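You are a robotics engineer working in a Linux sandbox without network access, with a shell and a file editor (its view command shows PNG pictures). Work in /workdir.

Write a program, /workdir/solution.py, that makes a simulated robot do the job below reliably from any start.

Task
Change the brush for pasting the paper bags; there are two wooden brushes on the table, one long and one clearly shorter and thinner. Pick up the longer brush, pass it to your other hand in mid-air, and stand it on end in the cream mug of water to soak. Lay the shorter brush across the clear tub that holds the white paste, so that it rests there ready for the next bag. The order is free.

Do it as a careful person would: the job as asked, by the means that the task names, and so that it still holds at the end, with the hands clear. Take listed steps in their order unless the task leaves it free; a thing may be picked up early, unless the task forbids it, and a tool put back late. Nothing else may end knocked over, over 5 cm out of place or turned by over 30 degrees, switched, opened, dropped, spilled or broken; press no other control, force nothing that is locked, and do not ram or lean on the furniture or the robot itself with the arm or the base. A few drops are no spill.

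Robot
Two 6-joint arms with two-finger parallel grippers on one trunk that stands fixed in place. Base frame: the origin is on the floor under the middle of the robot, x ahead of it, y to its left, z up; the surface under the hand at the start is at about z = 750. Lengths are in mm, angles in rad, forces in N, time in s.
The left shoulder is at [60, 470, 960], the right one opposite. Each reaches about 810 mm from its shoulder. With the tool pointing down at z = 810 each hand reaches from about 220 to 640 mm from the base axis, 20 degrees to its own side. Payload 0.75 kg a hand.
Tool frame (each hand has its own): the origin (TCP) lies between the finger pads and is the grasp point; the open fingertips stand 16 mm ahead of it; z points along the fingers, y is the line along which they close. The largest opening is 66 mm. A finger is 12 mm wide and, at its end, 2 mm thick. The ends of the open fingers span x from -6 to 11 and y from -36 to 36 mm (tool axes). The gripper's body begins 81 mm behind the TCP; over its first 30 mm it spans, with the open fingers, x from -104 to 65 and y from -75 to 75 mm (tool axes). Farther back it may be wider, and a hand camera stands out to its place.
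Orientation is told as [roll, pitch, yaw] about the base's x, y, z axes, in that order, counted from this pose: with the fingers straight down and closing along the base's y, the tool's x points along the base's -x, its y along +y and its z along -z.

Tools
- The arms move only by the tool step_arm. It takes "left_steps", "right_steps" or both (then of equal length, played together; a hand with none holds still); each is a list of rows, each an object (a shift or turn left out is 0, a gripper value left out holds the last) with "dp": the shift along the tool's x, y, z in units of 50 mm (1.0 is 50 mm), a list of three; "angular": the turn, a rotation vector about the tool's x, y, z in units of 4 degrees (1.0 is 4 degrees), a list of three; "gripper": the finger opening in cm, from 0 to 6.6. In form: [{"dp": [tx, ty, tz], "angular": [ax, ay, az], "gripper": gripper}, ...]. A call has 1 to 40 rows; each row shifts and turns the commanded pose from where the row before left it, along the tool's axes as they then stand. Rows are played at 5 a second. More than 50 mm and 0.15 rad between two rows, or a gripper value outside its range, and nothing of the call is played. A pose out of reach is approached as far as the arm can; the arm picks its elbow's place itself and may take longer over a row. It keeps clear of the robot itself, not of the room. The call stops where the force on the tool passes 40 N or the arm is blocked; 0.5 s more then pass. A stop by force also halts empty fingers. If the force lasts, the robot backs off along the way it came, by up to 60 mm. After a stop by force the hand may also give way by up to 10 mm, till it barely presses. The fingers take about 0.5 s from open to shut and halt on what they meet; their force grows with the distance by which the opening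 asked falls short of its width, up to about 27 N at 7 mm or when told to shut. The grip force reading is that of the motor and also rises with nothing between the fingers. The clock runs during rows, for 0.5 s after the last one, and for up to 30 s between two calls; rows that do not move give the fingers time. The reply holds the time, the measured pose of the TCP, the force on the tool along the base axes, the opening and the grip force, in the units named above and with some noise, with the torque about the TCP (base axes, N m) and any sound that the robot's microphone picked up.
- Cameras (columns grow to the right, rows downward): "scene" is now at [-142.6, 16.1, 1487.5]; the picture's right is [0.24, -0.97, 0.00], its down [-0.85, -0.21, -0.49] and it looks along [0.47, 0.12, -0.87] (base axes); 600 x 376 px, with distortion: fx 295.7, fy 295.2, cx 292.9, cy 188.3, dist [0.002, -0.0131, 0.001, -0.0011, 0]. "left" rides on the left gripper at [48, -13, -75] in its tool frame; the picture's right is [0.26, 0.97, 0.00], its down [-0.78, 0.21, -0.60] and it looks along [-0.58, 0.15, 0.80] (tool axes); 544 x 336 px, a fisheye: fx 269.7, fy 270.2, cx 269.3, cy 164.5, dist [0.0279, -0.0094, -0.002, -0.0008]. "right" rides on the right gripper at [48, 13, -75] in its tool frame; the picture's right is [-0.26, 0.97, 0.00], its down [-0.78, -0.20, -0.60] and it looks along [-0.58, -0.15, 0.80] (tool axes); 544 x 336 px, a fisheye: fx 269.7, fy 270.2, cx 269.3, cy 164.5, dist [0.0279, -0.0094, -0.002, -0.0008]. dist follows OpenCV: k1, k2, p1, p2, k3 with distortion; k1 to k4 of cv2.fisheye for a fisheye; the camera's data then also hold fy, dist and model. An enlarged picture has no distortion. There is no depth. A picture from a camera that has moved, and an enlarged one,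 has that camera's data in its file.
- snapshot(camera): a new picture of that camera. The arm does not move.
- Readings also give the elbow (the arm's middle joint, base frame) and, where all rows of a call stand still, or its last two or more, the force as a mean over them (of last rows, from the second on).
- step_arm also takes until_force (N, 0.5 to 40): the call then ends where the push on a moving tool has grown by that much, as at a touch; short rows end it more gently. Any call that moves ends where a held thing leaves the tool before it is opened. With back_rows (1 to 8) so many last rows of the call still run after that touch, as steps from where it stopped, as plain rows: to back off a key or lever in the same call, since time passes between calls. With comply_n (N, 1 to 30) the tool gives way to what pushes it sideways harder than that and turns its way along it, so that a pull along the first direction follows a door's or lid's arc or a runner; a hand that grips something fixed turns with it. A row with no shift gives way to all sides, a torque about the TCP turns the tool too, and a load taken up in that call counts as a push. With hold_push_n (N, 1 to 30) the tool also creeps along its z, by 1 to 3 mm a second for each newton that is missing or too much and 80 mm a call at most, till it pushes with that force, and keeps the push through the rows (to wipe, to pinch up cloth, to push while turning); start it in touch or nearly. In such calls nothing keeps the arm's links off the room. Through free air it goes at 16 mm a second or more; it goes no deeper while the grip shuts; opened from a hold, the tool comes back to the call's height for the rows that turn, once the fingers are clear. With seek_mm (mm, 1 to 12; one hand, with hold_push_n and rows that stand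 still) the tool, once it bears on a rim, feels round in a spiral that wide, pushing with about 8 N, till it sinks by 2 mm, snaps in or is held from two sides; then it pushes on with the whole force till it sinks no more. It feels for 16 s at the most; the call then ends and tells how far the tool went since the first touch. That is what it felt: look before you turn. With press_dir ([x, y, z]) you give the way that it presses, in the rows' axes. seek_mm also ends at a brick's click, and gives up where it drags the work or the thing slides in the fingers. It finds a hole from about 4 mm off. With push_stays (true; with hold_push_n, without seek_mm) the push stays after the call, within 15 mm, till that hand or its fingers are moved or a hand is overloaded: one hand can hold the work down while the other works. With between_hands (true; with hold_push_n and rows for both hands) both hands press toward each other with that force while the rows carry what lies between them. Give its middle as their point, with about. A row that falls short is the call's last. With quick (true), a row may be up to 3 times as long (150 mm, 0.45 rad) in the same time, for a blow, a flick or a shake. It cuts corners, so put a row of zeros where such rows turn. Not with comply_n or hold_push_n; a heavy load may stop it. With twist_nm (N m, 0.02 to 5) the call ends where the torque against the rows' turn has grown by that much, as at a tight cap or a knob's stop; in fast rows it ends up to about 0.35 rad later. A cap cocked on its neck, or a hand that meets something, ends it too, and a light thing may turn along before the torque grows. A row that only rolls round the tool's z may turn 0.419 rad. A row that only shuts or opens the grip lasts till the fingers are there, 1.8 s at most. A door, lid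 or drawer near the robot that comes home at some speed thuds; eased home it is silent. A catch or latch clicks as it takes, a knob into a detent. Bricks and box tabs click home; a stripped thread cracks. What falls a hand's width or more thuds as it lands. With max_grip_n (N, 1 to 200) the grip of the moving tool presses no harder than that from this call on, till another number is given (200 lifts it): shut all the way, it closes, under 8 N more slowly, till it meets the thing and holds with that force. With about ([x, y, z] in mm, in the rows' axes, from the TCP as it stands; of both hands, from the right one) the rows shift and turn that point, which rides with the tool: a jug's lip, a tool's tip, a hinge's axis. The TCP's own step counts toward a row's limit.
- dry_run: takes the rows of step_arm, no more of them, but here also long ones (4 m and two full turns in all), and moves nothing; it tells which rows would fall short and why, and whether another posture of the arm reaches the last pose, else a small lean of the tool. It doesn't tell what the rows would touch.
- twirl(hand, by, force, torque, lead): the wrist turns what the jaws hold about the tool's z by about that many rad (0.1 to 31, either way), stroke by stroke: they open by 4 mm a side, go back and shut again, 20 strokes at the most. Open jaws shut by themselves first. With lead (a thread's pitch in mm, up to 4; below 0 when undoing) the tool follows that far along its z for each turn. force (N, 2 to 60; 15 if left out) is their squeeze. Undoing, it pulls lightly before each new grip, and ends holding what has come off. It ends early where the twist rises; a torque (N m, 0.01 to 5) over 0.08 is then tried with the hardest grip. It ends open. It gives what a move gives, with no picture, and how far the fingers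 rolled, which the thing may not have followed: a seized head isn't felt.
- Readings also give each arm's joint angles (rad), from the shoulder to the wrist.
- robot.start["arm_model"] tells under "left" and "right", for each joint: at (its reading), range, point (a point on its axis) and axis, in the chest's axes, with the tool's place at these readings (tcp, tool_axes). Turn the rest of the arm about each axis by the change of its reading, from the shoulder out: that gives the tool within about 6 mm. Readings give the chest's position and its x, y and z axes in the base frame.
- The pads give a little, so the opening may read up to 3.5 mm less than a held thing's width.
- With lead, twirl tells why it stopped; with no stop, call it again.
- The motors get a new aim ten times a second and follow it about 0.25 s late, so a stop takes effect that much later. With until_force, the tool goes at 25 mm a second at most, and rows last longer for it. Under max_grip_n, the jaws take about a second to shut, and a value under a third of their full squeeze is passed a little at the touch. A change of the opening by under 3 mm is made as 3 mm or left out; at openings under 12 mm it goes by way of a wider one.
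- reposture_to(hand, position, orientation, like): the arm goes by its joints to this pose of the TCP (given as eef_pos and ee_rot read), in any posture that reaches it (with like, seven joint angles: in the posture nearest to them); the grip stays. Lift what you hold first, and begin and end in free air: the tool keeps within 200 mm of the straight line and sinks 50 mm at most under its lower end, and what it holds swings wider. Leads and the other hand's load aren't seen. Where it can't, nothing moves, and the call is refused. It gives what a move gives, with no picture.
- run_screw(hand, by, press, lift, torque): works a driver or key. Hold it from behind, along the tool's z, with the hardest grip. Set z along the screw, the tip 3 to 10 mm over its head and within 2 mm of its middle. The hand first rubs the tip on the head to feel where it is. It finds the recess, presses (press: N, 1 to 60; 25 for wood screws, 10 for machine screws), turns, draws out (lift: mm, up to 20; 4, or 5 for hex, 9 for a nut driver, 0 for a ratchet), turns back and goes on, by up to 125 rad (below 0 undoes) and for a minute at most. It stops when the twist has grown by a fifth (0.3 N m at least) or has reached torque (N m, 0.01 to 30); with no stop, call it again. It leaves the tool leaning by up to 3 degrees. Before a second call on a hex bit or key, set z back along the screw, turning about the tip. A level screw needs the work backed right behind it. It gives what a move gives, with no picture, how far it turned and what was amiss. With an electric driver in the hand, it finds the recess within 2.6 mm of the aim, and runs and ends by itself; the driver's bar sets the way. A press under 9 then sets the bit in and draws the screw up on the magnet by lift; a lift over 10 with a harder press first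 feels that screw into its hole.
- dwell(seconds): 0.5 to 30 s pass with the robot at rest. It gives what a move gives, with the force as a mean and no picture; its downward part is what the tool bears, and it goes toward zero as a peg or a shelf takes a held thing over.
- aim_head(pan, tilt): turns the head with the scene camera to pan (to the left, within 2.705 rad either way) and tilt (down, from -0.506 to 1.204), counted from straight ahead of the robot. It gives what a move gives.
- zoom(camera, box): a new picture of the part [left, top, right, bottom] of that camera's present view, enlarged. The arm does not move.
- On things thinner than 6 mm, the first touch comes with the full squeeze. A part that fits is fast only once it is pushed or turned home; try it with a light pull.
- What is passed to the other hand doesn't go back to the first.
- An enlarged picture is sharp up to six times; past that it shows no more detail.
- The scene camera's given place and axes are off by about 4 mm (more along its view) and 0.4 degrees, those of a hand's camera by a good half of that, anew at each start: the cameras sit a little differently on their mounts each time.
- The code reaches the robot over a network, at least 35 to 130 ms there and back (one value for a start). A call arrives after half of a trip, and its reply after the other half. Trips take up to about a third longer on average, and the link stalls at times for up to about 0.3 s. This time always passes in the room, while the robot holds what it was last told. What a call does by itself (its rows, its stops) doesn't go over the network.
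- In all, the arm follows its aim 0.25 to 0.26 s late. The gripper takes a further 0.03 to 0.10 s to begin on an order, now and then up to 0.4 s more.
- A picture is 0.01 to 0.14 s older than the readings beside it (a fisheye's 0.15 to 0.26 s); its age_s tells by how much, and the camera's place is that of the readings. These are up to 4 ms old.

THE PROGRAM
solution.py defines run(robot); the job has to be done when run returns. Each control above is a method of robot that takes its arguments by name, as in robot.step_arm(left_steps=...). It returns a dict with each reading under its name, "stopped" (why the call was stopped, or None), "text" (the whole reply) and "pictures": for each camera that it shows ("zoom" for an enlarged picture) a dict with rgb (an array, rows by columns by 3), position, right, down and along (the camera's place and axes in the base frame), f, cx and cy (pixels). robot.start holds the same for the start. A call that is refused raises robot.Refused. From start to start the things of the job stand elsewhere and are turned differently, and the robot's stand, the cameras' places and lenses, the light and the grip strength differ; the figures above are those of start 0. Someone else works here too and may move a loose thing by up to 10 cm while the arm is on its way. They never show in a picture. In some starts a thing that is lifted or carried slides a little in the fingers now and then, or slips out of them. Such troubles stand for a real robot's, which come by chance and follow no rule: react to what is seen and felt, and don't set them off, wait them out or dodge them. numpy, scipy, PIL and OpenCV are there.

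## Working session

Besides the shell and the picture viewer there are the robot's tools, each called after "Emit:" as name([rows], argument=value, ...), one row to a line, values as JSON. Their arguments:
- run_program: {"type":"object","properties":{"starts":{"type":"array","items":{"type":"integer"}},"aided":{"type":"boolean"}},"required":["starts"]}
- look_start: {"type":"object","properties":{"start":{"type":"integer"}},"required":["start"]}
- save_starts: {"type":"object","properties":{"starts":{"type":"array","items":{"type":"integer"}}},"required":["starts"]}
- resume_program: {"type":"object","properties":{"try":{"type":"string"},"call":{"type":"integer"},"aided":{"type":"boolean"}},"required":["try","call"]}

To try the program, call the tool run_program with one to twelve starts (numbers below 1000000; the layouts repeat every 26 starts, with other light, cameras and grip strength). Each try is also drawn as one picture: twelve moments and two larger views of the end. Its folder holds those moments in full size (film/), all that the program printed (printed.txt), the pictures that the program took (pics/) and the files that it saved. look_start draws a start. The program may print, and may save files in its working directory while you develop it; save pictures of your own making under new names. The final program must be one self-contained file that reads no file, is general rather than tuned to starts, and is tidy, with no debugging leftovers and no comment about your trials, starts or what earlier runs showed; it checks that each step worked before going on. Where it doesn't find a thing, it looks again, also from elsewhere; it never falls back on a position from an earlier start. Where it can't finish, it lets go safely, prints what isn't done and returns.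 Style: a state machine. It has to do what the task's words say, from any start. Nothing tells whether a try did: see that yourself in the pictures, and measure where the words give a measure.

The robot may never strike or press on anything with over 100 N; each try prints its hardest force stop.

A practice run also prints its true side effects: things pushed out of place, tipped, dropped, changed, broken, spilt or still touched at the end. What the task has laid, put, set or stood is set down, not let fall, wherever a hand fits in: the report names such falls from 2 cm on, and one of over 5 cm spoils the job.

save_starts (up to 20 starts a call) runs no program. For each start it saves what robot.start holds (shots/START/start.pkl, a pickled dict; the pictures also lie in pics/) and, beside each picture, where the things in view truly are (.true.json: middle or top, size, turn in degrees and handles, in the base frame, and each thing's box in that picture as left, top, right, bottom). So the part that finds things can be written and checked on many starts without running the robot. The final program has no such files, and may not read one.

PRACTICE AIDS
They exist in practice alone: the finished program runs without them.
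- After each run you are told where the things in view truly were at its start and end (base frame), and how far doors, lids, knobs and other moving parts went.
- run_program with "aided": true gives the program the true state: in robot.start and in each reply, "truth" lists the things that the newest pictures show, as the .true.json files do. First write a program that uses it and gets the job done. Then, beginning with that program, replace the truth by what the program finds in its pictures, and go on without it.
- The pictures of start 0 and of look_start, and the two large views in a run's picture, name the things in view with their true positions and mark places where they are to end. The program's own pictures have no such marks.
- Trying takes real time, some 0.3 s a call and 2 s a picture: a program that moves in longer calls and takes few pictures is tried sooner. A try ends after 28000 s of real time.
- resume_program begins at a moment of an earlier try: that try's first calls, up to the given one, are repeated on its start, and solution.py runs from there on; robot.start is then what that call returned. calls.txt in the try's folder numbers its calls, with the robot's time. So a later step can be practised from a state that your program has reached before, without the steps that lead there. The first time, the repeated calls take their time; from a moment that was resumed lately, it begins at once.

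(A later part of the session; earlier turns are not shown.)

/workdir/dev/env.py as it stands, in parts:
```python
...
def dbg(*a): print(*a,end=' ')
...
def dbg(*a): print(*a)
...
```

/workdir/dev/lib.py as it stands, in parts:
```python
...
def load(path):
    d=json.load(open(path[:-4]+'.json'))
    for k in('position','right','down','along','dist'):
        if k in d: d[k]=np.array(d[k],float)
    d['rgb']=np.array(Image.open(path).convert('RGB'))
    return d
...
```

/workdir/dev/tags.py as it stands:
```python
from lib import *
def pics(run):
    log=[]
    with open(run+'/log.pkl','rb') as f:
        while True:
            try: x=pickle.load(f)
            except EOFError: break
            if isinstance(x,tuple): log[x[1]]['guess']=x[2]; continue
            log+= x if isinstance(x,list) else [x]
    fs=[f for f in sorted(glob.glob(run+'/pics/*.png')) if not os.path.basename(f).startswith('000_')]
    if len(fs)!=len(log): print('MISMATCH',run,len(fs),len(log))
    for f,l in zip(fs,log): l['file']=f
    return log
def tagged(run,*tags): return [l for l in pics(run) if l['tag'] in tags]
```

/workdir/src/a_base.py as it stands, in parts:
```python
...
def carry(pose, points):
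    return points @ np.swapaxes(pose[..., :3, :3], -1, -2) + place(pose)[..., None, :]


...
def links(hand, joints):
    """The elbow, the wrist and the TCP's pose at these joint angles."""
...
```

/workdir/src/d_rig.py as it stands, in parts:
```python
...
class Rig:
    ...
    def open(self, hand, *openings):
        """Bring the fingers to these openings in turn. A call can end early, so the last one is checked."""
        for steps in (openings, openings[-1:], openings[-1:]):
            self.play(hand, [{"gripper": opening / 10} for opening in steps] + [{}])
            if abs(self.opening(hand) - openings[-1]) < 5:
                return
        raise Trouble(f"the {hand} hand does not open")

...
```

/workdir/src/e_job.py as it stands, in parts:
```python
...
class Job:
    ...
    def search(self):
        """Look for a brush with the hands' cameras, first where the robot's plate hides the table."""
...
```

```bash
cd /workdir && cat src/b_find.py
```

```text
# ---------------------------------------------------------------- finding the mug and the tub

ROUND = heading(np.arange(0, 360, 10) * DEG)
RESTING_LEAN = 34 * DEG


def best_spot(spots, scores):
    best = np.unravel_index(np.argmax(scores), scores.shape)
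    return spots[best], scores[best]


def lightness(view, points):
    return np.log(view.colours(points).mean(-1) + 10)


def rim_centre(view, spot):
    """The exact middle of the rim's inner edge, from a spot near it."""
    ways, radii = heading(np.arange(0, 360, 3) * DEG), MUG_BORE + np.arange(-4, 3.1, 0.1)
    for _ in range(2):
        rise = ndimage.gaussian_filter1d(lightness(view, spot + ways[:, None] * radii[:, None]), 5, axis=1, order=1)
        edge = radii[np.argmax(rise, axis=1)]
        circle = least_squares(lambda c: ways[:, :2] @ c[:2] + c[2] - edge, [0, 0, MUG_BORE], loss="cauchy", f_scale=0.4)
        spot = spot + [*circle.x[:2], 0]
    return spot


def find_mug(view, middle, reach):
    """The middle of the mug's rim, or None. The body is a cream patch, the rim a light ring."""
    spots = level_grid(np.r_[middle[:2], MUG_RIM], reach, 8.0)
    body = np.concatenate([28 * ROUND[::4] - depth * Z for depth in (0, 55, 85)])
    spot, share = best_spot(spots, creamy(view.colours(spots[..., None, :] + body)).mean(-1))
    spots = level_grid(spot, 30, 1.0)
    inner, rim, outer = [lightness(view, spots[..., None, :] + radius * ROUND)
                         for radius in (MUG_BORE - 3, MUG_BORE + 2, MUG_RADIUS + 3)]
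    spot, ring = best_spot(spots, np.clip(np.minimum(rim - inner, np.abs(rim - outer)) / 0.12, 0, 1).mean(-1))
    dbg(f"    mug share {share:.2f} ring {ring:.2f}")  #DBG
    return rim_centre(view, spot) if share > 0.4 and ring > 0.55 else None


def handle_ways(view, mug):
    """The directions in which the mug's handle may stick out; the body can hide some."""
    arch = [mug + reach * ROUND - depth * Z for reach, depth in ((52, 17), (64, 23), (72, 36), (70, 52), (58, 68))]
    red, yellow = tints(view.colours(np.stack(arch, axis=1)))
    share = (within(red, -0.1, 0.27, 0.05) * within(yellow, 0.04, 0.35, 0.03)).mean(-1)
    return ROUND[share > min(0.7, share.max() - 0.1)]


def tub_outline():
    """Points round the tub's rim in its own frame, and the outward direction at each."""
    angles = np.arange(0, 360, 5) * DEG
    rays = heading(angles) * np.r_[TUB_HALF, 0]
    points = rays / np.max(np.abs(rays[:, :2]) / TUB_HALF, axis=1, keepdims=True)
    core = np.clip(points, -np.r_[TUB_HALF - TUB_CORNER, 0], np.r_[TUB_HALF - TUB_CORNER, 0])
    normals = unit(points - core)
    return core + TUB_CORNER * normals, normals


def find_tub(view, middle, reach, trust=0.0):
    """The tub's frame, on the middle of its rim, or None. It is an outline round lumpy white paste.

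    A match close to the middle is favoured by trust, which makes up for what an arm hides.
    """
    step, margin = 1.5, 80
    spots = level_grid(np.r_[middle[:2], TUB_RIM], np.add(reach, margin * step), step)
    rgb = view.colours(spots)
    light = np.log(rgb.mean(-1) + 10)
    slope = sum(part * ndimage.gaussian_filter(light, 0.8, order) for part, order in ((1, (1, 0)), (1j, (0, 1))))
    edges = ndimage.gaussian_filter(slope ** 2 / (np.abs(slope) ** 2 + 0.02 ** 2), 1.0)
    bare = looks_like(rgb, (10, 43), (0.33, 1.0))
    pale = ndimage.minimum_filter(within(np.hypot(*tints(rgb)), -1, 0.15, 0.05) * (rgb[..., 1] > 60), 5)
    paste = ndimage.uniform_filter(pale * within(np.abs(slope), 0.006, np.inf, 0.006), 50)
    favour = trust * (np.linalg.norm((spots - middle)[..., :2], axis=-1) < 15)
    paste = np.where(favour > 0, 1.0, paste)
    cells = np.argwhere(ndimage.maximum_filter(paste, 25)[margin:-margin:2, margin:-margin:2] > 0.3) * 2 + margin
    if not len(cells):
        return None

    def values(image, offsets):
        rows, columns = np.round(offsets[:, :2] / step).astype(int).T
        return image.ravel()[(cells @ [image.shape[1], 1])[:, None] + rows * image.shape[1] + columns]

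    best, best_score = None, 0.0
    for yaw in np.arange(0, 180, 3) * DEG:
        points, normals = [carry(turn(Z, yaw), part) for part in tub_outline()]
        facing = (normals[:, 0] - 1j * normals[:, 1]) ** 2
        scores = ((values(edges, points) * facing).real + values(bare, points + 6 * normals) / 2
                  - values(bare, points - 4 * normals)).mean(-1) * np.minimum(paste[tuple(cells.T)] / 0.3, 1)
        cell, score = best_spot(cells, scores + favour[tuple(cells.T)])
        if score > best_score:
            best, best_score = shift(spots[tuple(cell)]) @ turn(Z, yaw), score
            note = paste[tuple(cell)], len(cells)  #DBG
    dbg(f"    tub score {best_score:.2f} paste {note[0]:.2f} {note[1]}")  #DBG
    return best if best_score > 0.4 else None


# ---------------------------------------------------------------- finding the brushes

@dataclass
class Trace:
    """A wooden handle in a picture, as rays from the camera."""
    eye: np.ndarray
    focal: float
    sides: np.ndarray  # along its two edges
    ends: np.ndarray
    whole: np.ndarray  # for each end: the wood stops there, it is not just hidden
    tufts: np.ndarray  # for each end: how clearly a ferrule goes on from it

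    def flipped(self):
        return Trace(self.eye, self.focal, self.sides[::-1], self.ends[::-1], self.whole[::-1], self.tufts[::-1])


def facing(view, line):
    """The same line with its y axis across the line of sight."""
    return frame(place(line), axis_of(line), place(line) - view.eye)


def strip(view, line, s, t):
    return view.colours(along(line, s)[:, None] + scaled(t, axis_of(line, 1)))


def seek_handle(view, line, s, pivot, reach, swing):
    """The line of the clearest wooden stripe over the stretch s that passes within reach at the pivot."""
    line, half = facing(view, line), 130
    core = ndimage.uniform_filter1d(wooden(strip(view, line, s, np.arange(-half, half + 1.0))), 7, axis=1)
    stripe = core - np.maximum(np.roll(core, 13, 1), np.roll(core, -13, 1))
    offset, slope = combinations(np.arange(-reach, reach + 1.0), np.arange(-swing, swing + 1e-6, 0.01))
    columns = np.clip(np.round(offset[:, None] + slope[:, None] * (s - pivot)).astype(int) + half, 0, 2 * half)
    best = np.argmax(stripe[np.arange(len(s)), columns].mean(-1) * (1 - 0.3 * (offset / reach) ** 2))
    return line @ shift([pivot, offset[best], 0]) @ turn(Z, np.arctan(slope[best])) @ shift(-pivot * X)


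def runs(mask):
    return np.flatnonzero(np.diff(np.r_[0, mask.astype(int), 0])).reshape(-1, 2)


def covers(lanes):
    """Where something in front lies over the middle one of three lanes and on beside it."""
    return lanes[:, 1] & (lanes[:, 0] | lanes[:, 2])


def trace_handle(view, line, first, last):
    """The handle that lies on a line between first and last, or None."""
    s, t = np.arange(first - 60, last + 60.0), np.arange(-16, 16.1, 0.25)
    middle = len(t) // 2
    rgb = ndimage.uniform_filter1d(strip(view, line, s, t), 3, axis=0)
    wood = wooden(rgb)
    present = (wood[:, middle - 8:middle + 9].mean(1) > 0.4) & (s >= first) & (s <= last)
    present = ndimage.binary_opening(present, np.ones(5))
    if present.sum() < 25:
        return None
    lanes = ndimage.uniform_filter1d(rgb, 9, axis=1)[:, [middle - 44, middle, middle + 44]]
    dark = (lanes[..., 0] < 0.5 * np.median(lanes[present, 1, 0])) & (tints(lanes)[0] < 0.25)
    joined = ndimage.binary_closing(present | dark[:, 1], np.ones(14))
    start, stop = max(runs(joined), key=lambda run: present[run[0]:run[1]].sum())
    rows = start + np.flatnonzero(present[start:stop])
    if len(rows) < 25:
        return None

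    contrast = np.linalg.norm(ndimage.gaussian_filter1d(rgb, 1.5, axis=1, order=1), axis=-1)
    sides = []
    for row in rows[2:-2:3]:
        band = max(runs(ndimage.binary_closing(wood[row] > 0.4, np.ones(7))),
                   key=lambda run: min(run[1], middle + 12) - max(run[0], middle - 12), default=(0, 0))
        if 6 <= band[0] and band[1] <= len(t) - 6:
            edges = [edge - 6 + np.argmax(contrast[row, edge - 6:edge + 6]) for edge in band]
            sides.append(along(line, s[row]) + scaled(t[edges], axis_of(line, 1)))
    if len(sides) < 6:
        return None

    hidden = covers(dark) | covers(creamy(lanes) > 0.5) | (looks_like(lanes[:, 1], (44, 95), (0.2, 0.6)) > 0.5)
    stands_out = np.linalg.norm(np.diff(np.log(lanes + 10), axis=1), axis=-1).min(1)
    tuft = np.clip(stands_out / 0.3, 0, 1) * within(tints(lanes[:, 1])[0], -1, 0.25, 0.1)
    beyond = np.array([rows[0] - np.arange(3, 50), rows[-1] + np.arange(3, 50)])
    return Trace(view.eye, view.focal[0], unit(np.swapaxes(sides, 0, 1) - view.eye),
                 unit(along(line, s[rows[[0, -1]]]) - view.eye),
                 hidden[beyond[:, :20]].mean(1) < 0.4, tuft[beyond].mean(1))


def passing(eye, rays, brush):
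    """Where rays pass a brush: how far along it, how far aside, how far away, and at what angle."""
    direction, offset = axis_of(brush), place(brush) - eye
    cosine, normal = rays @ direction, np.cross(direction, rays)
    sine = np.linalg.norm(normal, axis=-1)
    s = (cosine * (rays @ offset) - offset @ direction) / sine ** 2
    return s, normal @ offset / sine, rays @ offset + s * cosine, np.arctan2(sine, cosine)


def trace_errors(trace, kind, brush, blur):
    """How far a trace is from the outline of a brush, whose edges the picture shows blur pixels too far out."""
    s, aside, distance, _ = passing(trace.eye, trace.sides, brush)
    sides = ([[-1], [1]] * aside - kind.radius(s)) / distance * trace.focal - blur
    sides = sides / (1 + (sides / 2) ** 2) ** np.where(sides < 0, 0.5, 0.25) * 6 / np.sqrt(sides.size)
    s, _, distance, angle = passing(trace.eye, trace.ends, brush)
    ends = np.array([0, kind.wood])
    bulge = kind.radius(ends) / np.tan(angle)
    overshoot = s - ends - [-abs(bulge[0]), bulge[1]]
    overshoot = np.where(trace.whole, overshoot, [min(overshoot[0], 0), max(overshoot[1], 0)])
    ends = overshoot / (1.5 + 1.5 * distance / trace.focal / np.sin(angle))
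    return np.r_[sides.ravel(), ends / (1 + (ends / 3) ** 2) ** 0.25]


def fit_brush(traces, kind, guess, pivot, slack, swing):
    """The pose that explains the traces best, and its misfit.

    The guess is trusted within slack (mm along the guess's axes) at the pivot and within swing in direction.
    """
    def posed(change):
        return guess @ shift(pivot * X + change[:3]) @ turn(Z, change[3]) @ turn(Y, change[4]) @ shift(-pivot * X)

    def errors(change):
        return np.concatenate([trace_errors(trace, kind, posed(change), change[5]) for trace in traces]
                              + [change[:3] / slack, change[3:5] / swing, change[5:] / 0.5])

    result = least_squares(errors, np.zeros(6), x_scale=[5, 5, 5, 0.03, 0.03, 0.5], max_nfev=30)
    DBG['bias'] = result.x[5]  #DBG
    return posed(result.x), 2 * result.cost / len(traces)


def measure_brush(views, kind, guess, pivot, slack, swing, screen=None):
    """The pose of a brush that is expected near the guess, or None. The balls of screen may hide its ends."""
    dbg_guess(kind.name, guess, pivot, slack, swing, screen)  #DBG
    traces = []
    for view in views:
        line = seek_handle(view, guess, np.arange(0, kind.wood, 3.0), pivot, 45, 0.5)
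        trace = trace_handle(view, line, -70, kind.wood + 150)
        if trace is None:
            return None
        if screen is not None:
            trace.whole &= ~screened(screen, view.eye, trace.ends, passing(view.eye, trace.ends, guess)[2] + 30, 18)
        traces.append(trace)
    brush, misfit = fit_brush(traces, kind, guess, pivot, slack, swing)
    dbg("    measure", *[f"n{t.sides.shape[1]} whole{t.whole.astype(int)}" for t in traces], f"misfit {misfit:.1f} bias {DBG['bias']:.2f}", 'd', (along(brush, pivot) - along(guess, pivot)) @ guess[:3, :3], 'a', np.degrees(axis_of(brush) @ guess[:3, 1:3]))  #DBG
    DBG['traces'] = traces  #DBG
    return brush if misfit < 70 else None


def find_handles(view, middle, reach):
    """Traces of the longest wooden stripes in a stretch of the table."""
    spots = level_grid(np.r_[middle[:2], TABLE + 30], reach, 1.5)
    points = spots[ndimage.binary_opening(wooden(view.colours(spots)) > 0.5, np.ones((3, 3)))]
    normals, traces = heading(np.arange(180) * DEG), []
    while len(points) > 60 and len(traces) < 5:
        offsets = np.round((points - middle) @ normals.T / 2).astype(int) + 500
        votes = ndimage.uniform_filter1d([np.bincount(row, minlength=1000) for row in offsets.T], 5, axis=1)
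        index, offset = np.unravel_index(np.argmax(votes), votes.shape)
        near = np.abs(offsets[:, index] - offset) <= 5
        line = frame(np.median(points[near], axis=0), np.cross(Z, normals[index]))
        line = seek_handle(view, line, np.arange(-150, 150, 2.0), 0.0, 10, 0.1)
        traces.append(trace_handle(view, line, -320, 320))
        points = points[~near]
    return [trace for trace in traces if trace]


def resting_pose(view, trace, kind, tub):
    """How a brush must lie on the table or the tub to give this trace, butt first, and the misfit."""
    heights = np.arange(TABLE + 5, TABLE + 130, 4.0)
    butt, end = [view.at_height(ray, z) for ray, z in zip(trace.ends, combinations(heights, heights))]
    direction, missing = unit(end - butt), kind.wood - np.linalg.norm(end - butt, axis=-1)
    share = 0.5 + (int(trace.whole[1]) - int(trace.whole[0])) / 2
    brush = frame(butt - scaled(share * missing, direction), direction)
    s = np.linspace(0, kind.length, 60)
    points = carry(brush, scaled(s, X))
    room = points[..., 2] - 5 - ground(tub, points)
    room = np.where(ground(tub, points) == PASTE_TOP, room - np.clip(room, -20, 0), room)
    misfit = ((room[:, s < kind.balance].min(1) / 4) ** 2 + (room[:, s > kind.balance].min(1) / 4) ** 2
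              + (np.where(trace.whole.all(), missing, np.minimum(missing, 0)) / (0.025 * kind.wood)) ** 2
              + (np.maximum(missing - 70, 0) / 6) ** 2 + 3 * np.minimum(np.abs(direction[:, 2]) / 0.1, 1))
    return brush[np.argmin(misfit)], misfit.min()


def find_standing(view, mug):
    """The pose of the long brush if it leans in the mug, or None."""
    towards, veer, lean = combinations(np.arange(0, 360, 3) * DEG, np.arange(-18, 19, 6) * DEG,
                                       np.arange(16, 41, 2) * DEG)
    up = scaled(np.sin(lean), heading(towards + veer)) + scaled(np.cos(lean), Z)
    rest = mug + (MUG_BORE - 7) * heading(towards)
    butt = rest + scaled(LONG.length - (MUG_RIM - MUG_FLOOR) / up[:, 2], up)
    shaft = wooden(view.colours(butt[:, None] - np.arange(4, 230, 6.0)[:, None] * up[:, None])).mean(-1)
    span = np.linalg.norm(np.cross(up, unit(butt - view.eye)), axis=-1)
    best = np.argmax(shaft * (1 + span / 3) - np.abs(veer) / 5 - np.abs(lean - RESTING_LEAN) / 2)
    dbg(f"    standing score {shaft[best]:.2f} towards {towards[best]/DEG:.0f} veer {veer[best]/DEG:.0f} lean {lean[best]/DEG:.0f}")  #DBG
    return frame(butt[best], -up[best], X) if shaft[best] > 0.65 else None


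def find_lying(view, middle, reach, tub, standing):
    """The poses of the lying brushes that a picture shows, by kind."""
    options = []
    for number, found in enumerate(find_handles(view, middle, reach)):
        if standing is not None and np.abs(passing(view.eye, found.sides, standing)[1]).mean() < 20:
            continue
        for kind in (LONG, NARROW) if standing is None else (NARROW,):
            for trace in (found, found.flipped()):
                brush, misfit = resting_pose(view, trace, kind, tub)
                misfit += fit_brush([trace], kind, brush, kind.wood / 2, 10.0, 3 * DEG)[1]
                misfit += 8 * (1 + trace.tufts[0] - trace.tufts[1]) + 6 * np.sum(~trace.whole)
                if misfit < 70: dbg(f"    handle {number} {kind.name} n{trace.sides.shape[1]} whole{trace.whole.astype(int)} tufts{trace.tufts} misfit {misfit:.1f} bias {DBG['bias']:.2f}", dbg_brush(brush, kind))  #DBG
                options.append((misfit, number, kind, brush))
    brushes, used = {}, set()
    for misfit, number, kind, brush in sorted(options, key=lambda option: option[0]):
        if misfit < 45 and kind not in brushes and number not in used:
            brushes[kind] = brush
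            used.add(number)
    return brushes


def lies_across(tub, brush):
    """Whether the narrow brush rests level on the rim, balanced over the tub, with both ends beyond it."""
    points = along(brush, np.array([0, NARROW.balance, NARROW.length]))
    butt, balance, tip = beyond_rim(tub, points)
    return np.all(np.abs(points[:, 2] - TUB_RIM - 5) < 14) and min(butt, tip) > 5 and balance < -12


class Eyes:
    """Takes the pictures."""

    def __init__(self, robot):
        self.robot, pictures = robot, robot.start["pictures"]
        self.casts = {camera: colour_cast(picture["rgb"]) for camera, picture in pictures.items()}
        self.size = np.array(pictures["scene"]["rgb"].shape[1::-1])
        self.scene = View(pictures["scene"], 1.0)

    def aim(self, pan, tilt):
        self.robot.aim_head(pan=float(pan), tilt=float(tilt))
        ahead, left, up = (turn(Z, pan) @ turn(Y, tilt))[:3, :3].T
        self.scene.eye, self.scene.axes = NECK + NECK_TO_EYE * heading(pan), np.array([-left, -up, ahead])

    def enlarged(self, middle, width):
        half = self.size / 2 * min(width / self.size[0], 1)
        middle = np.clip(middle, half, self.size - half)
        reply = self.robot.zoom(camera="scene", box=[int(edge) for edge in np.r_[middle - half, middle + half]])
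        dbg_pic("zoom", reply)  #DBG
        return reply["pictures"]["zoom"]

    def overview(self, pan, tilt):
        self.aim(pan, tilt)
        parts = [self.enlarged(self.size / 2 + (right, down), 206) for right in (-100, 100) for down in (-85, 40)]
        return View(stitched(parts), self.casts["scene"])

    def close_up(self, points, aside=0.0):
        """A picture that holds the points. Turning the head aside from them shifts the camera, as for stereo."""
        x, y, z = (points.min(0) + points.max(0)) / 2 - NECK
        self.aim(np.arctan2(y, x) + aside, min(np.arctan2(-z, np.hypot(x, y) - NECK_TO_EYE), 0.95))
        pixels = self.scene.pixels(points)
        low, high = pixels.min(0) - 10, pixels.max(0) + 10
        width = max(100, *(high - low) * self.size[0] / self.size)
        return View(self.enlarged((low + high) / 2, width), self.casts["scene"])

    def from_hand(self, hand):
        reply = self.robot.snapshot(camera=hand)
        dbg_pic(hand, reply)  #DBG
        return View(reply["pictures"][hand], self.casts[hand])
```

View /workdir/runs/027_start102/film.png

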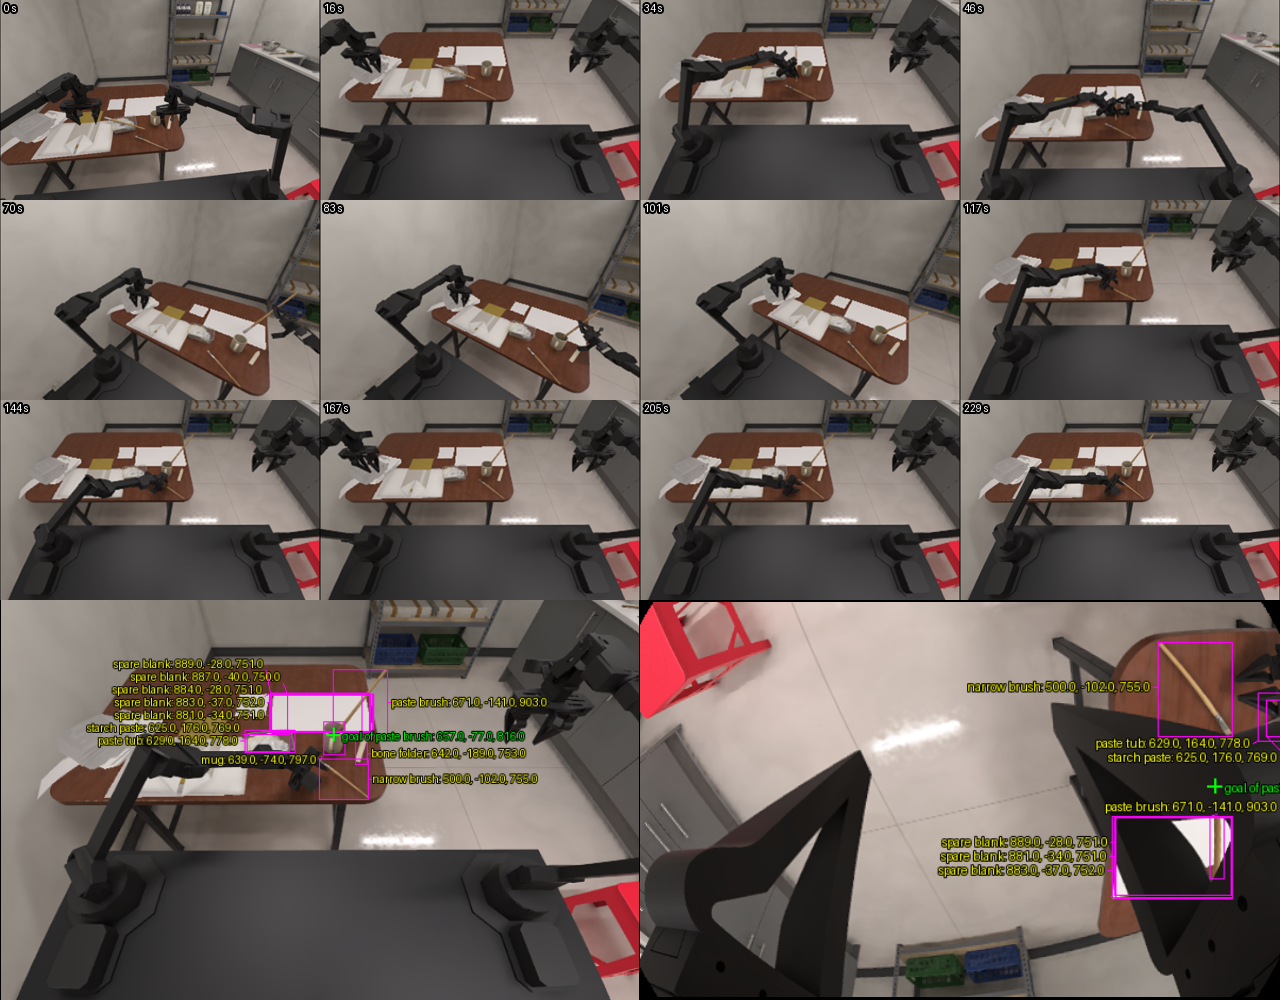

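```bash
cd /workdir && grep -n -i -B12 -A8 "stop\|F\[[^]]*[3-5][0-9]\]" runs/027_start81/dbg.txt | head -120; echo ------; grep -n -B16 -A25 TROUBLE runs/027_start86/dbg.txt | head -100
```

```text
113-  plan left cost 2.4+1.6 s 135 z [-0.2  0.1 -1. ]
114-      t119 l n2 p[ 338.5  469.1 1077.3] q[  0 -15 103   0  92   0] F[ 0  0 -1] w37.6 g0.2 
115-      t122 l n14 p[258.4 185.8 852.2] q[-52  19 108  -5  67  -6] F[ 3 -3  7] w37.6 g0.1 
116-      t124 l n5 p[248.6 187.1 827.9] q[-53  21 111  -7  63  -5] F[ 3 -2  6] w37.6 g0.0 
117-    pic#21 left
118-    measure n60 whole[1 0] misfit 5.8 bias 0.08 d [-5.4 -6.8 10.2] a [3.5 4.7]
119-  standoff 65.0 error [-7.6 -7.7  8.2] moved [-1.2 -9.2 -9.7]
120-      t126 l n7 p[237.5 181.7 782.8] q[-54  27 112  -8  55  -1] F[ 3 -5  5] w37.6 g0.1 
121-    pic#22 left
122-    measure n60 whole[1 0] misfit 13.8 bias 0.51 d [ 2.  -0.8  5.9] a [0.7 2.8]
123-  standoff 28.0 error [-2.2 -0.   5.1] moved [ -1.5 -10.6 -15.3]
124-      t127 l n2 p[236.3 181.8 781.5] q[-54  27 112  -8  55  -1] F[ 1 -2  4] w25.6 g0.1 
125:      t129 l n7 p[235.  183.4 764.8] q[-55  29 113  -8  52  -1] F[0 1 6] w25.6 g0.0 stopped in row 7 (left hand): the force on the tool passed its limit at 54 N (the readings are from after the stop); the commanded pose is now the measured one
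126-   TEXT time: 129.3 | left_eef_pos: [235.0, 183.4, 764.8] | left_ee_rot: [-0.089, 0.249, -0.839] | left_ft_force: [0.4, 1.4, 6.0] | left_wrist_torque: [-0.09, -0.29, 0.01] | left_width: 25.6 | left_grasp_force: 0.0 | left_joint angles: [0.953, 0.504, 0.0, 1.974, 0.148, 0.908, 0.019] | left_elbow: [174.0, 309.0, 1194.1] | rig
127-    pic#23 left
128-    measure n61 whole[0 0] misfit 15.6 bias -0.06 d [-5.3 -1.  -6.6] a [0.3 1.8]
129-  standoff 0 error [ 2.2 -2.   9. ] moved [ -2.7 -10.1  -8.8]
130-      t131 l n2 p[235.2 183.7 764.9] q[-55  29 113  -8  52  -1] F[-2  7  0] w8.4 g29.4 
131-      t132 l n5 p[232.  187.6 776.5] q[-55  27 113  -8  56  -2] F[-2  3 -9] w8.4 g29.9 
132-      t134 l n4 p[235.8 182.2 788.2] q[-55  25 113  -8  55  -2] F[  5  -7 -10] w8.4 g30.1 
133-      t137 l n15 p[303.9 180.1 859.2] q[-47  23  99  -6  73   3] F[-2  1 -9] w8.4 g29.7 
------
121-    pic#22 left
122-    measure n45 whole[0 1] misfit 21.8 bias 0.07 d [-0.6  0.7 -0.8] a [0.1 0.3]
123-  standoff 28.0 error [ 0.6 -2.5  0.9] moved [ 0.6  2.7 -0.7]
124-      t108 l n2 p[251.3 -81.8 792.4] q[-66  52  61 -16  59  37] F[-3  7  4] w25.5 g0.0 
125-      t110 l n7 p[246.2 -85.8 768.7] q[-67  54  61 -17  56  37] F[-7 22  9] w25.2 g0.1 
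126-      t111 l n4 p[246.9 -87.1 768.6] q[-67  54  61 -17  56  37] F[-7 20 13] w24.9 g0.0 
127-    pic#23 left
128-    measure n32 whole[0 1] misfit 21.1 bias 0.51 d [-27.6  -0.4   6.6] a [ 0.  -0.7]
129-  standoff 0 error [30.3 -1.9  1.8] moved [ 3.4 30.8 -6.5]
130-      t112 l n2 p[246.9 -87.3 768.6] q[-67  54  61 -17  56  37] F[-5 18 13] w24.9 g0.1 
131-      t114 l n7 p[243.5 -78.1 768.5] q[-66  51  69 -20  49  42] F[  7 -23  11] w25.8 g0.1 
132-    pic#24 left
133-    measure n54 whole[0 1] misfit 10.5 bias -0.20 d [19.4  2.2 -9. ] a [ 0.  -0.4]
134-  standoff 0 error [0.7 0.2 0.4] moved [ 0.2 11.5  2.3]
135-      t115 l n2 p[247.7 -74.7 767.4] q[-66  51  69 -20  49  42] F[  9 -20  12] w7.5 g23.1 
136-      t118 l n11 p[246.8 -48.4 817.7] q[-65  44  70 -17  60  38] F[ 0  0 -8] w7.5 g23.3 
137:  TROUBLE the left arm did not get where it was sent
138-STATE recover t118 cpu13
139-      t120 l n5 p[260.4 -39.8 840. ] q[-63  40  73 -17  59  40] F[ 11 -22  -4] w7.5 g23.6 
140-STATE survey t120 cpu13
141-      t126 l n27 p[ 340.1  476.8 1077. ] q[  3 -15 103  -3  92   4] F[14 -1  6] w7.5 g23.1 
142-    pic#25 zoom
143-    pic#26 zoom
144-    pic#27 zoom
145-    pic#28 zoom
146-    mug share 0.89 ring 0.95
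147-    tub score 0.94 paste 0.85 17429
148-  mug [ 369.9 -187.9  845. ] 3 TRUE [388.0, -186.0, 797.0] yaw2.0 foot750.0
149-  tub [425.9  61.4 806. ] 99 TRUE [429.0, 64.0, 778.0] yaw-81.0 foot750.0
150-  long mid[ 429.6 -165.   898.4] yaw-159.0 el-56.0 TRUE [430.0, -162.0, 898.0] yaw-162.0 el55 foot754.0
151-  narrow None TRUE [372.0, 475.0, 1054.0] yaw0.0 el15 foot1018.0
152-STATE lay_narrow t126 cpu16
153-  plan cost 1.7 s 106 grip [100.5  -0.  -23. ] [-0.9  0.   0.3]
154-      t135 l n21 p[396.3  60.8 914.9] q[-57  33  72  20  70 -73] F[-11  18  -2] w7.5 g23.2 
155-    pic#29 zoom
156-    tub score 0.99 paste 1.00 3508
157-    measure n39 whole[1 0] misfit 4.3 bias 0.09 d [10.   0.4 -0.4] a [-0.8  0.6]
158-  held mid[427.4  66.3 904.1] yaw10.5 el-0.2 TRUE [433.0, 70.0, 903.0] yaw11.0 el6 foot886.0
159-  lay change [-8.9 -1.1  3.8] [-0.9  5.   1.2]
160-      t138 l n8 p[386.7  49.4 856.6] q[-57  38  74  15  63 -71] F[ 2 -6  6] w7.5 g22.9 
161-      t140 l n4 p[385.2  53.5 851.3] q[-57  38  75  15  63 -71] F[ 1 -4  4] w7.5 g22.7 
162-      t142 l n9 p[385.1  58.2 824.9] q[-57  40  76  16  60 -72] F[ 3 -4  5] w7.5 g22.7 
```

```bash
cd /workdir && cat src/x_dbg.py; cat dev/rep.py; cat dev/plantest.py; cat dev/x_drop.py; ls runs/027_start86; grep -n "" runs/027_start86/calls.txt | sed -n 60,90p | cut -c1-260
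```

```text
import pickle as _pk, builtins as _bi, time as _time
np.set_printoptions(precision=1, suppress=True, linewidth=200)
_LOG, DBG, _T, _N = [], {}, {}, {'state': '', 'job': None}
_OUT, _PK = open('dbg.txt', 'w'), open('log.pkl', 'wb')
def dbg(*a):
    _bi.print(*a, file=_OUT, flush=True)
def dbg_move(rig, hand, rows):
    r = rig.reading
    dbg(f"      t{r['time']:.0f} {hand[0]} n{len(rows)} p{place(rig.pose(hand))} q{np.round(np.degrees(rig.joints(hand))).astype(int)} F{np.round(r[hand+'_ft_force']).astype(int)} w{r[hand+'_width']} g{r[hand+'_grasp_force']}", r['stopped'] or '', *[f'{k}: {v}' for k, v in r.items() if 'sound' in k or 'hear' in k])
    for line in r['text'].split('\n'):
        if 'out of reach' in line or 'heard' in line or 'sound' in line or 'thud' in line: dbg('   NOTE', line[:260])
    if r['stopped']: dbg('   TEXT', r['text'][:300].replace('\n', ' | '))
def dbg_pic(cam, reply):
    truth = [t for t in reply.get('truth', []) if 'yaw' in t]
    for t in truth: _T[t['name']] = t
    j = _N['job']
    _LOG.append(dict(tag=_N['state'], cam=cam, truth=truth, held={h: (k.name, g) for h, (k, g) in j.rig.held.items()}, reading={k: v for k, v in j.rig.reading.items() if k not in ('pictures', 'truth', 'text', 'arm_model')}, **({} if cam == 'zoom' else {'hand': cam})))
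    _pk.dump(_LOG[-1], _PK); _PK.flush()
    dbg(f"    pic#{len(_LOG)-1} {cam}")
def dbg_state(job, state):
    _N['state'], _N['job'] = state.__name__, job
    if state.__name__ != 'choose': dbg('STATE', state.__name__, f"t{job.rig.reading['time']:.0f} cpu{_time.process_time():.0f}")
def dbg_brush(b, kind):
    if b is None: return 'None'
    u = axis_of(b)
    return f"mid{along(b, kind.length/2)} yaw{np.degrees(np.arctan2(u[1],u[0])):.1f} el{np.degrees(np.arcsin(u[2])):.1f}"
def _true(name, kind=None):
    t = _T.get(name)
    if not t: return ''
    el = f" el{np.degrees(np.arcsin(np.clip((t['foot_top_z'][1]-t['foot_top_z'][0]-9)/kind.length,0,1))):.0f}" if kind else ''
    return f"TRUE {t['centre']} yaw{t['yaw']}{el} foot{t['foot_top_z'][0]}"
def dbg_true(kind, b):
    dbg('  held', dbg_brush(b, kind), _true('paste brush' if kind is LONG else 'narrow brush', kind))
def dbg_world(j):
    dbg('  mug', j.mug, len(j.handle_ways), _true('mug')); dbg('  tub', place(j.tub), round(np.degrees(np.arctan2(j.tub[1,0], j.tub[0,0]))), _true('paste tub'))
    dbg('  long', dbg_brush(j.lying.get(LONG, j.standing), LONG), _true('paste brush', LONG)); dbg('  narrow', dbg_brush(j.lying.get(NARROW), NARROW), _true('narrow brush', NARROW))
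def dbg_guess(*a):
    _pk.dump(('guess', len(_LOG) - 1, a), _PK); _PK.flush()

def dbg_tip(j, b):
    t, m = _T.get('paste brush'), _T.get('mug')
    if not t or not m: return
    ext = t['foot_top_z'][1] - t['foot_top_z'][0]; el = 1.0
    for _ in range(4): el = np.arcsin(np.clip((ext - 9 * np.cos(el)) / 341, 0, 1))
    tip = np.array(t['centre']) + 170.5 * (heading(t['yaw'] * DEG) * np.cos(el) - Z * np.sin(el))
    mug = np.array(m['centre']) - 19 * heading(m['yaw'] * DEG); mug[2] = MUG_RIM
    dbg('  TIPERR', along(b, 341) - j.mug - tip + mug, 'true', tip - mug)
import sys,re,glob
for r in sorted(glob.glob(f'/workdir/runs/{sys.argv[1]}_*'),key=lambda p:int(p.split('start')[-1])):
    print('==',r.split('/')[-1]); st=''
    for l in open(r+'/dbg.txt'):
        l=l.rstrip()
        if l.startswith('STATE'): st=l.split()[1]
        if 'TROUBLE' in l or 'NOTE' in l: print(' ',st,l[:150])
        elif len(sys.argv)>2 and re.search(sys.argv[2],st+' '+l): print(l[:170])
from env import *
import sys
for f in('d_rig','e_job'): exec(compile(open(f'/workdir/src/{f}.py').read(),f,'exec'))
class R:
    def __init__(s,n): s.start=pickle.load(open(f'/workdir/shots/{n}/start.pkl','rb'))
EYE=np.array([-133.5,0,1495.])
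def job(n):
    j=Job(R(n)); T=true_of(truth(n)); j.mug=place(T['mug']); j.tub=T['tub']
    j.handle_ways=np.array([axis_of(T['mug']),unit((j.mug-EYE)*[1,1,0])]); j.lying={LONG:T['long'],NARROW:T['narrow']}; return j
el=lambda q:round(solve_joints(q.hand,q.pose)[2]/DEG)
def chain(j):
    t=time.time(); pl=j.plan_long()
    if pl is None: return 'NO LONG',np.inf
    p,st=pl
    del j.lying[LONG]
    spot=(place(j.tub)+j.mug)/2
    o,k=plan_meeting(p.hand,p.grip,solve_joints(p.hand,p.pose),spot,j.obstacles(),[])
    S=plan_stand(k.hand,k.grip,j.mug,j.obstacles(),[],solve_joints(k.hand,k.pose),j.room_for_narrow())
    j.standing=in_mug(j.mug,-unit(axis_of(S.pose@S.grip)*[1,1,0]),RESTING_LEAN)
    pn=j.plan_narrow()
    if pn is None: return 'NO NARROW',np.inf
    a,b=pn; rl=lambda q:-np.degrees(np.arcsin((q.pose@q.grip)[2,1])); x=f'rolls {rl(a):.0f} {rl(b):.0f}'
    return f'pick {p.hand[0]} {p.cost:.1f} s{held_at(p.grip):.0f} e{el(p)} meet {o.cost:.1f} stand {S.cost:.1f} e{el(S)} narrow {a.hand[0]} {a.cost:.1f} s{held_at(a.grip):.0f} e{el(a)} lay {b.hand[0]} {b.cost:.1f} e{el(b)} {x} {time.time()-t:.1f}s', max(p.cost,o.cost,S.cost,a.cost,b.cost)
def one(a):
    n,seed=a; r=np.random.default_rng(seed*100+n); j=job(n); what='-'; d=np.zeros(3)
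    if seed:
        what=['narrow','narrow','mug','tub'][seed%4]
        for _ in range(50):
            j=job(n); d=heading(np.array(r.uniform(0,7)))*r.uniform(60,100)
            if what=='narrow':
                b=j.lying[NARROW]; c=along(b,124); j.lying[NARROW]=shift(c+d)@turn(Z,r.uniform(-.3,.3))@shift(-c)@b
            elif what=='mug': j.mug=j.mug+d
            else: j.tub=shift(d)@j.tub; j.lying[LONG]=shift(d)@j.lying[LONG]
            P=along(j.lying[NARROW],np.linspace(0,248,20))
            if beyond_rim(j.tub,P).min()>15 and np.linalg.norm((P-j.mug)[:,:2],axis=1).min()>60 and beyond_rim(j.tub,j.mug)>60 and P[:,0].mean()>190 and j.mug[0]>225: break
    s,c=chain(j); return n,what,d[:2].round(),s,c
if __name__=='__main__':
    from multiprocessing import Pool
    seeds=[int(x) for x in sys.argv[2:]]
    with Pool(os.cpu_count()) as P: res=P.map(one,[(n,s) for s in seeds for n in range(26)])
    for r in res:
        if r[-1]>float(sys.argv[1]): print(*r[:-1])
    print(len(res))

# test hook: drop the held brush at a chosen point
_SCEN = SCENARIOS
_follow, _done = Rig.follow, []
def _hook(self, hand, poses, pace, may_touch=False):
    key = int(self.robot.start['left_eef_pos'][0] * 10 + self.robot.start['right_eef_pos'][1] * 10) % len(_SCEN)
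    st, share = _SCEN[key]
    if not _done and _N['state'] == st and hand in self.held and len(poses) > 3:
        _done.append(1); print('HOOK', st, share)
        k = max(1, int(len(poses) * share) - 1)
        _follow(self, hand, poses[:k + 1], pace)
        self.robot.step_arm(**{hand + '_steps': [{'gripper': 2.5}, {}]})
        self.play(hand, [{'gripper': 0}, {}])
    return _follow(self, hand, poses, pace, may_touch)
Rig.follow = _hook
calls.txt
dbg.txt
film
film.png
log.pkl
pics
printed.txt
solution.py
60:60 104.8 s step_arm
61:61 104.9 s snapshot
62:62 106.7 s step_arm
63:63 106.8 s snapshot
64:64 107.8 s step_arm
65:65 109.7 s step_arm
66:66 111.1 s step_arm
67:67 111.2 s snapshot
68:68 112.2 s step_arm
69:69 114.1 s step_arm
70:70 114.2 s snapshot
71:71 115.4 s step_arm
72:72 118.2 s step_arm
73:73 119.7 s step_arm
74:74 125.8 s step_arm
75:75 126.8 s aim_head
76:76 126.8 s zoom
77:77 126.9 s zoom
78:78 127.0 s zoom
79:79 127.0 s zoom
80:80 134.8 s step_arm
81:81 135.9 s aim_head
82:82 135.9 s zoom
83:83 138.5 s step_arm
84:84 139.9 s step_arm
85:85 142.2 s step_arm
86:86 143.3 s aim_head
87:87 143.4 s zoom
88:88 146.5 s step_arm
89:89 149.0 s step_arm
90:90 153.0 s step_arm
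```

```bash
cd /workdir && python3 - <<'E'
import pickle
L=pickle.load(open('runs/027_start86/log.pkl','rb'))
print(type(L), len(L))
for e in (L if isinstance(L,list) else L.items()):
    s=str(e)[:200]
    print(s.replace('\n',' '))
E
```

```text
<class 'dict'> 5
('tag', 'survey')
('cam', 'zoom')
('truth', [{'name': 'paste brush', 'centre': [414.0, 63.0, 811.0], 'size': [341.0, 17.0, 12.0], 'yaw': 64.0, 'tilt': 0, 'foot_top_z': [805.0, 818.0]}, {'name': 'mug', 'centre': [388.0, -186.0, 797.0],
('held', {})
('reading', {'stopped': None, 'time': 6.2, 'left_eef_pos': [340.8, 471.2, 1077.6], 'left_ee_rot': [-0.016, 0.019, -0.002], 'left_ft_force': [11.6, -0.5, 6.9], 'left_wrist_torque': [0.11, 0.31, 0.02], 
```

```bash
cd /workdir && cat dev/grasps.py dev/env.py dev/ed.py; cat > dev/touch.py <<'E'
import sys,re,glob,numpy as np
sys.path.insert(0,'/workdir/dev')
from env import *
for r in sorted(glob.glob('/workdir/runs/02[3-9]_*')+glob.glob('/workdir/runs/0[3-9]?_*')):
    try: L=open(r+'/dbg.txt').read().split('\n')
    except: continue
    st=''
    for i,l in enumerate(L):
        if l.startswith('STATE'): st=l.split()[1]
        if st=='pick_narrow' and l.startswith('  standoff 28'):
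            out=[]
            for m in L[i+1:i+14]:
                if 'standoff 28' in m or 'STATE' in m: out=[];break
                if 'pic#' in m: break
                g=re.search(r't\d+ (\w) n(\d+) p\[(.*?)\] q\[(.*?)\] F\[(.*?)\]',m)
                if g:
                    q=np.radians([float(x) for x in g[4].split()]); P=links('left' if g[1]=='l' else 'right',q)[2]
                    z=float(g[3].split()[2]); tips=carry(P,np.array([[x,y,16.] for x in(-4,8) for y in(-14,14)]))[:,2].min()-P[2,3]+z-750
                    out.append(f"{tips:.0f}/F{g[5].split()[2]}"+('!' if 'stopped' in m else ''))
                    roll=np.degrees(np.arcsin(P[2,1]))
            if out:
                nxt=[m for m in L[i+1:i+30] if re.search(r' g[123]\d',m)]
                w=re.search(r' w(\S+)',nxt[0])[1] if nxt else '-'
                print(r.split('/')[-1],re.search(r'moved \[(.*)\]',l)[1].split()[2].rjust(6),f'roll{roll:4.0f}','w'+w,*out)
E
python3 dev/touch.py
```

```text
import sys,re,glob
for r in sorted(glob.glob('/workdir/runs/0[12][0-9]_*')):
    if int(r.split('/')[-1][:3])<int(sys.argv[1]): continue
    try: L=[l.rstrip() for l in open(r+'/dbg.txt')]
    except: continue
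    st='';plan=''
    for i,l in enumerate(L):
        if l.startswith('STATE'): st=l.split()[1]
        if l.startswith('  plan'): plan=l[7:]
        if l.startswith('  standoff 0') and i+1<len(L):
            m=re.search(r'p\[.*?([\d.]+) *\] .*F\[ *(-?\d+) +(-?\d+) +(-?\d+)\] w([\d.]+) g([\d.]+)',L[i+1])
            if m and float(m[5])<15:
                prev=[x for x in L[max(0,i-4):i] if ' F[' in x][-1]
                pm=re.search(r'p\[.*?([\d.]+) *\] .*F\[ *(-?\d+) +(-?\d+) +(-?\d+)\] w([\d.]+) g([\d.]+)',prev)
                if st==sys.argv[2]: print(r.split('/')[-1],st,'z',pm[1],'Fz',pm[4],'g',pm[6],'| z',m[1],'w',m[5],'g',m[6],'|',l[13:42],'|',plan[-32:])
from tags import *
import time
np.set_printoptions(precision=1,suppress=True,linewidth=200)
for f in ('a_base','b_view','b_find','c_plan'):
    if os.path.exists(f'/workdir/src/{f}.py'): exec(compile(open(f'/workdir/src/{f}.py').read(),f,'exec'))
OLD=['/workdir/runs/'+r for r in ['007_start0','008_start3','008_start9','008_start12','008_start15','008_start19','008_start24']]
def cast(run,cam): return colour_cast(load(f'{run}/pics/000_{cam}.png')['rgb'])
def view_of(run,l): return View(load(l['file']),cast(run,l.get('hand','scene')))
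def survey_of(run): return View(stitched([load(l['file']) for l in tagged(run,'tile')]),cast(run,'scene'))
def true_of(things):
    T={t['name']:t for t in things}; o={}
    for n,k,key in(('paste brush',LONG,'long'),('narrow brush',NARROW,'narrow')):
        if n in T:
            u=heading(np.array(T[n]['yaw']*DEG)); o[key]=frame(np.array(T[n]['centre'])-u*k.length/2,u)
    if 'mug' in T:
        u=heading(np.array(T['mug']['yaw']*DEG)); c=np.array(T['mug']['centre'])-19*u; c[2]=MUG_RIM; o['mug']=frame(c,u,Z)
    if 'paste tub' in T:
        t=np.array(T['paste tub']['centre']); t[2]=TUB_RIM; o['tub']=frame(t,heading(np.array(T['paste tub']['yaw']*DEG)),Z)
    return o
def u8(a): return np.clip(a,0,255).astype(np.uint8)
def poly(im,v,P,col=(0,255,0)):
    p=v.pixels(np.array(P))
    if np.abs(p).max()<1e4: cv2.polylines(im,[np.int32(p*16)],False,col,1,cv2.LINE_AA,4)
def dbg(*a): print(*a,end=' ')
DBG={}
def dbg(*a): print(*a)
def dbg_brush(b, kind):
    u = axis_of(b)
    return f"mid{along(b, kind.length/2)} yaw{np.degrees(np.arctan2(u[1],u[0])):.1f} el{np.degrees(np.arcsin(u[2])):.1f}"
def tcp_of(l,h=None):
    h=h or l['hand']; r=l['reading']
    return pose_of(Rotation.from_euler('xyz',r[h+'_ee_rot']).as_matrix()@TOOL_DOWN,r[h+'_eef_pos'])
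def show_fit(v,kind,b,tr):
    im=u8(v.rgb).copy()
    if tr is not None:
        for p in v.pixels(tr.eye+tr.sides.reshape(-1,3)*100): cv2.circle(im,np.int32(p*16).tolist(),10,(0,0,255),-1,cv2.LINE_AA,4)
        for p,w in zip(v.pixels(v.eye+tr.ends*100),tr.whole): cv2.circle(im,np.int32(p).tolist(),5,(0,255,0) if w else (255,0,0),1)
    if b is not None: poly(im,v,along(b,np.linspace(0,kind.length,30)))
    return im
def dbg_guess(*a): pass
def sub(p, *pairs):
    p='/workdir/src/'+p; s=open(p).read()
    for a,b in pairs:
        assert s.count(a)==1, (p, s.count(a), a)
        s=s.replace(a,b)
    open(p,'w').write(s)
def block(p,start,end,new):
    p='/workdir/src/'+p; s=open(p).read(); a=s.index(start); b=s.index(end,a); open(p,'w').write(s[:a]+new+s[b:])
023_start19    4.5 roll -19 w6.7 24/F4 3/F19
023_start43   -0.5 roll   0 w6.5 28/F2 -0/F13
023_start45    5.4 roll  -9 w6.2 28/F5 3/F18
023_start50    -1. roll -25 w6.7 16/F3 1/F15
024_start52     2. roll  -0 w0.0 27/F1 2/F5
024_start52    3.6 roll  -1 w5.6 27/F3 1/F5
024_start52   -4.8 roll   6 w6.9 11/F5 -7/F18
024_start52   -3.9 roll   8 w6.6 19/F3 -4/F14
024_start53   -0.1 roll   3 w6.5 24/F5 -2/F16
024_start54    0.9 roll  -1 w6.6 29/F5 1/F20
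024_start55    6.4 roll  -0 w7.0 31/F6 1/F6
024_start60    2.3 roll  -3 w6.5 28/F-4 12/F4
024_start61    2.5 roll   7 w7.0 26/F5 2/F32
024_start70    3.2 roll  -1 w8.2 30/F2 2/F11
024_start76    7.8 roll   1 w8.0 34/F2 33/F2
024_start76    5.9 roll   2 w8.0 33/F3 1/F10
025_start44   -1.5 roll   8 w8.3 22/F4 -2/F9 -2/F12
025_start52    1.5 roll   1 w6.3 26/F4 0/F5 -3/F4 -4/F10
025_start70   -0.7 roll   7 w8.6 22/F2 -2/F9 -2/F12
025_start71     4. roll  24 w6.6 20/F4 4/F18
025_start76    2.8 roll -24 w6.9 20/F3 1/F9 2/F12
025_start76    3.6 roll  24 w6.9 20/F3 2/F11
025_start96   -0.7 roll   8 w8.2 23/F2 -2/F8 -2/F12
026_start57   -3.8 roll   0 w6.5 21/F2 -2/F11
026_start57    1.6 roll  -0 w6.8 27/F2 1/F5 -0/F5 -3/F9 -2/F10
026_start57    0.4 roll   0 w6.2 29/F4 -1/F8 -1/F12
026_start58    0.4 roll -12 w6.9 22/F4 -2/F16
026_start58    1.8 roll   0 w6.6 29/F5 -0/F8 -1/F15
026_start59   10.4 roll   0 w6.2 35/F4 8/F5 5/F5 3/F6 0/F8 0/F12
026_start62   -1.8 roll  -1 w6.3 24/F4 -0/F12
026_start63    7.2 roll  -4 w7.0 31/F5 2/F4 0/F7 0/F10
026_start63    3.7 roll -16 w6.1 23/F4 -1/F7 -2/F11
026_start64   -1.7 roll -12 w6.4 21/F4 -2/F16
026_start65    3.4 roll   7 w6.1 26/F3 1/F8 1/F11
026_start66    0.2 roll  -4 w6.7 25/F5 0/F16
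026_start66     7. roll  -3 w4.3 50/F5
027_start102    3.2 roll -42 w0.0 12/F5 3/F14
027_start52   -4.3 roll   1 w8.2 21/F3 -6/F10
027_start57   -6.1 roll   4 w8.4 17/F4 -3/F17
027_start64    -2. roll -12 w8.4 20/F5 -2/F11
027_start76    2.2 roll -20 w8.4 20/F4 1/F9 1/F12
027_start78   -6.3 roll   0 w8.5 20/F5 -6/F11
027_start81  -15.3 roll  -5 w8.4 14/F4 -3/F6!
027_start86   -0.7 roll  -8 w7.5 23/F4 -1/F9 -1/F13
027_start87    1.5 roll   0 w8.3 27/F4 1/F11
027_start97    4.2 roll -12 w8.4 25/F5 4/F12
```

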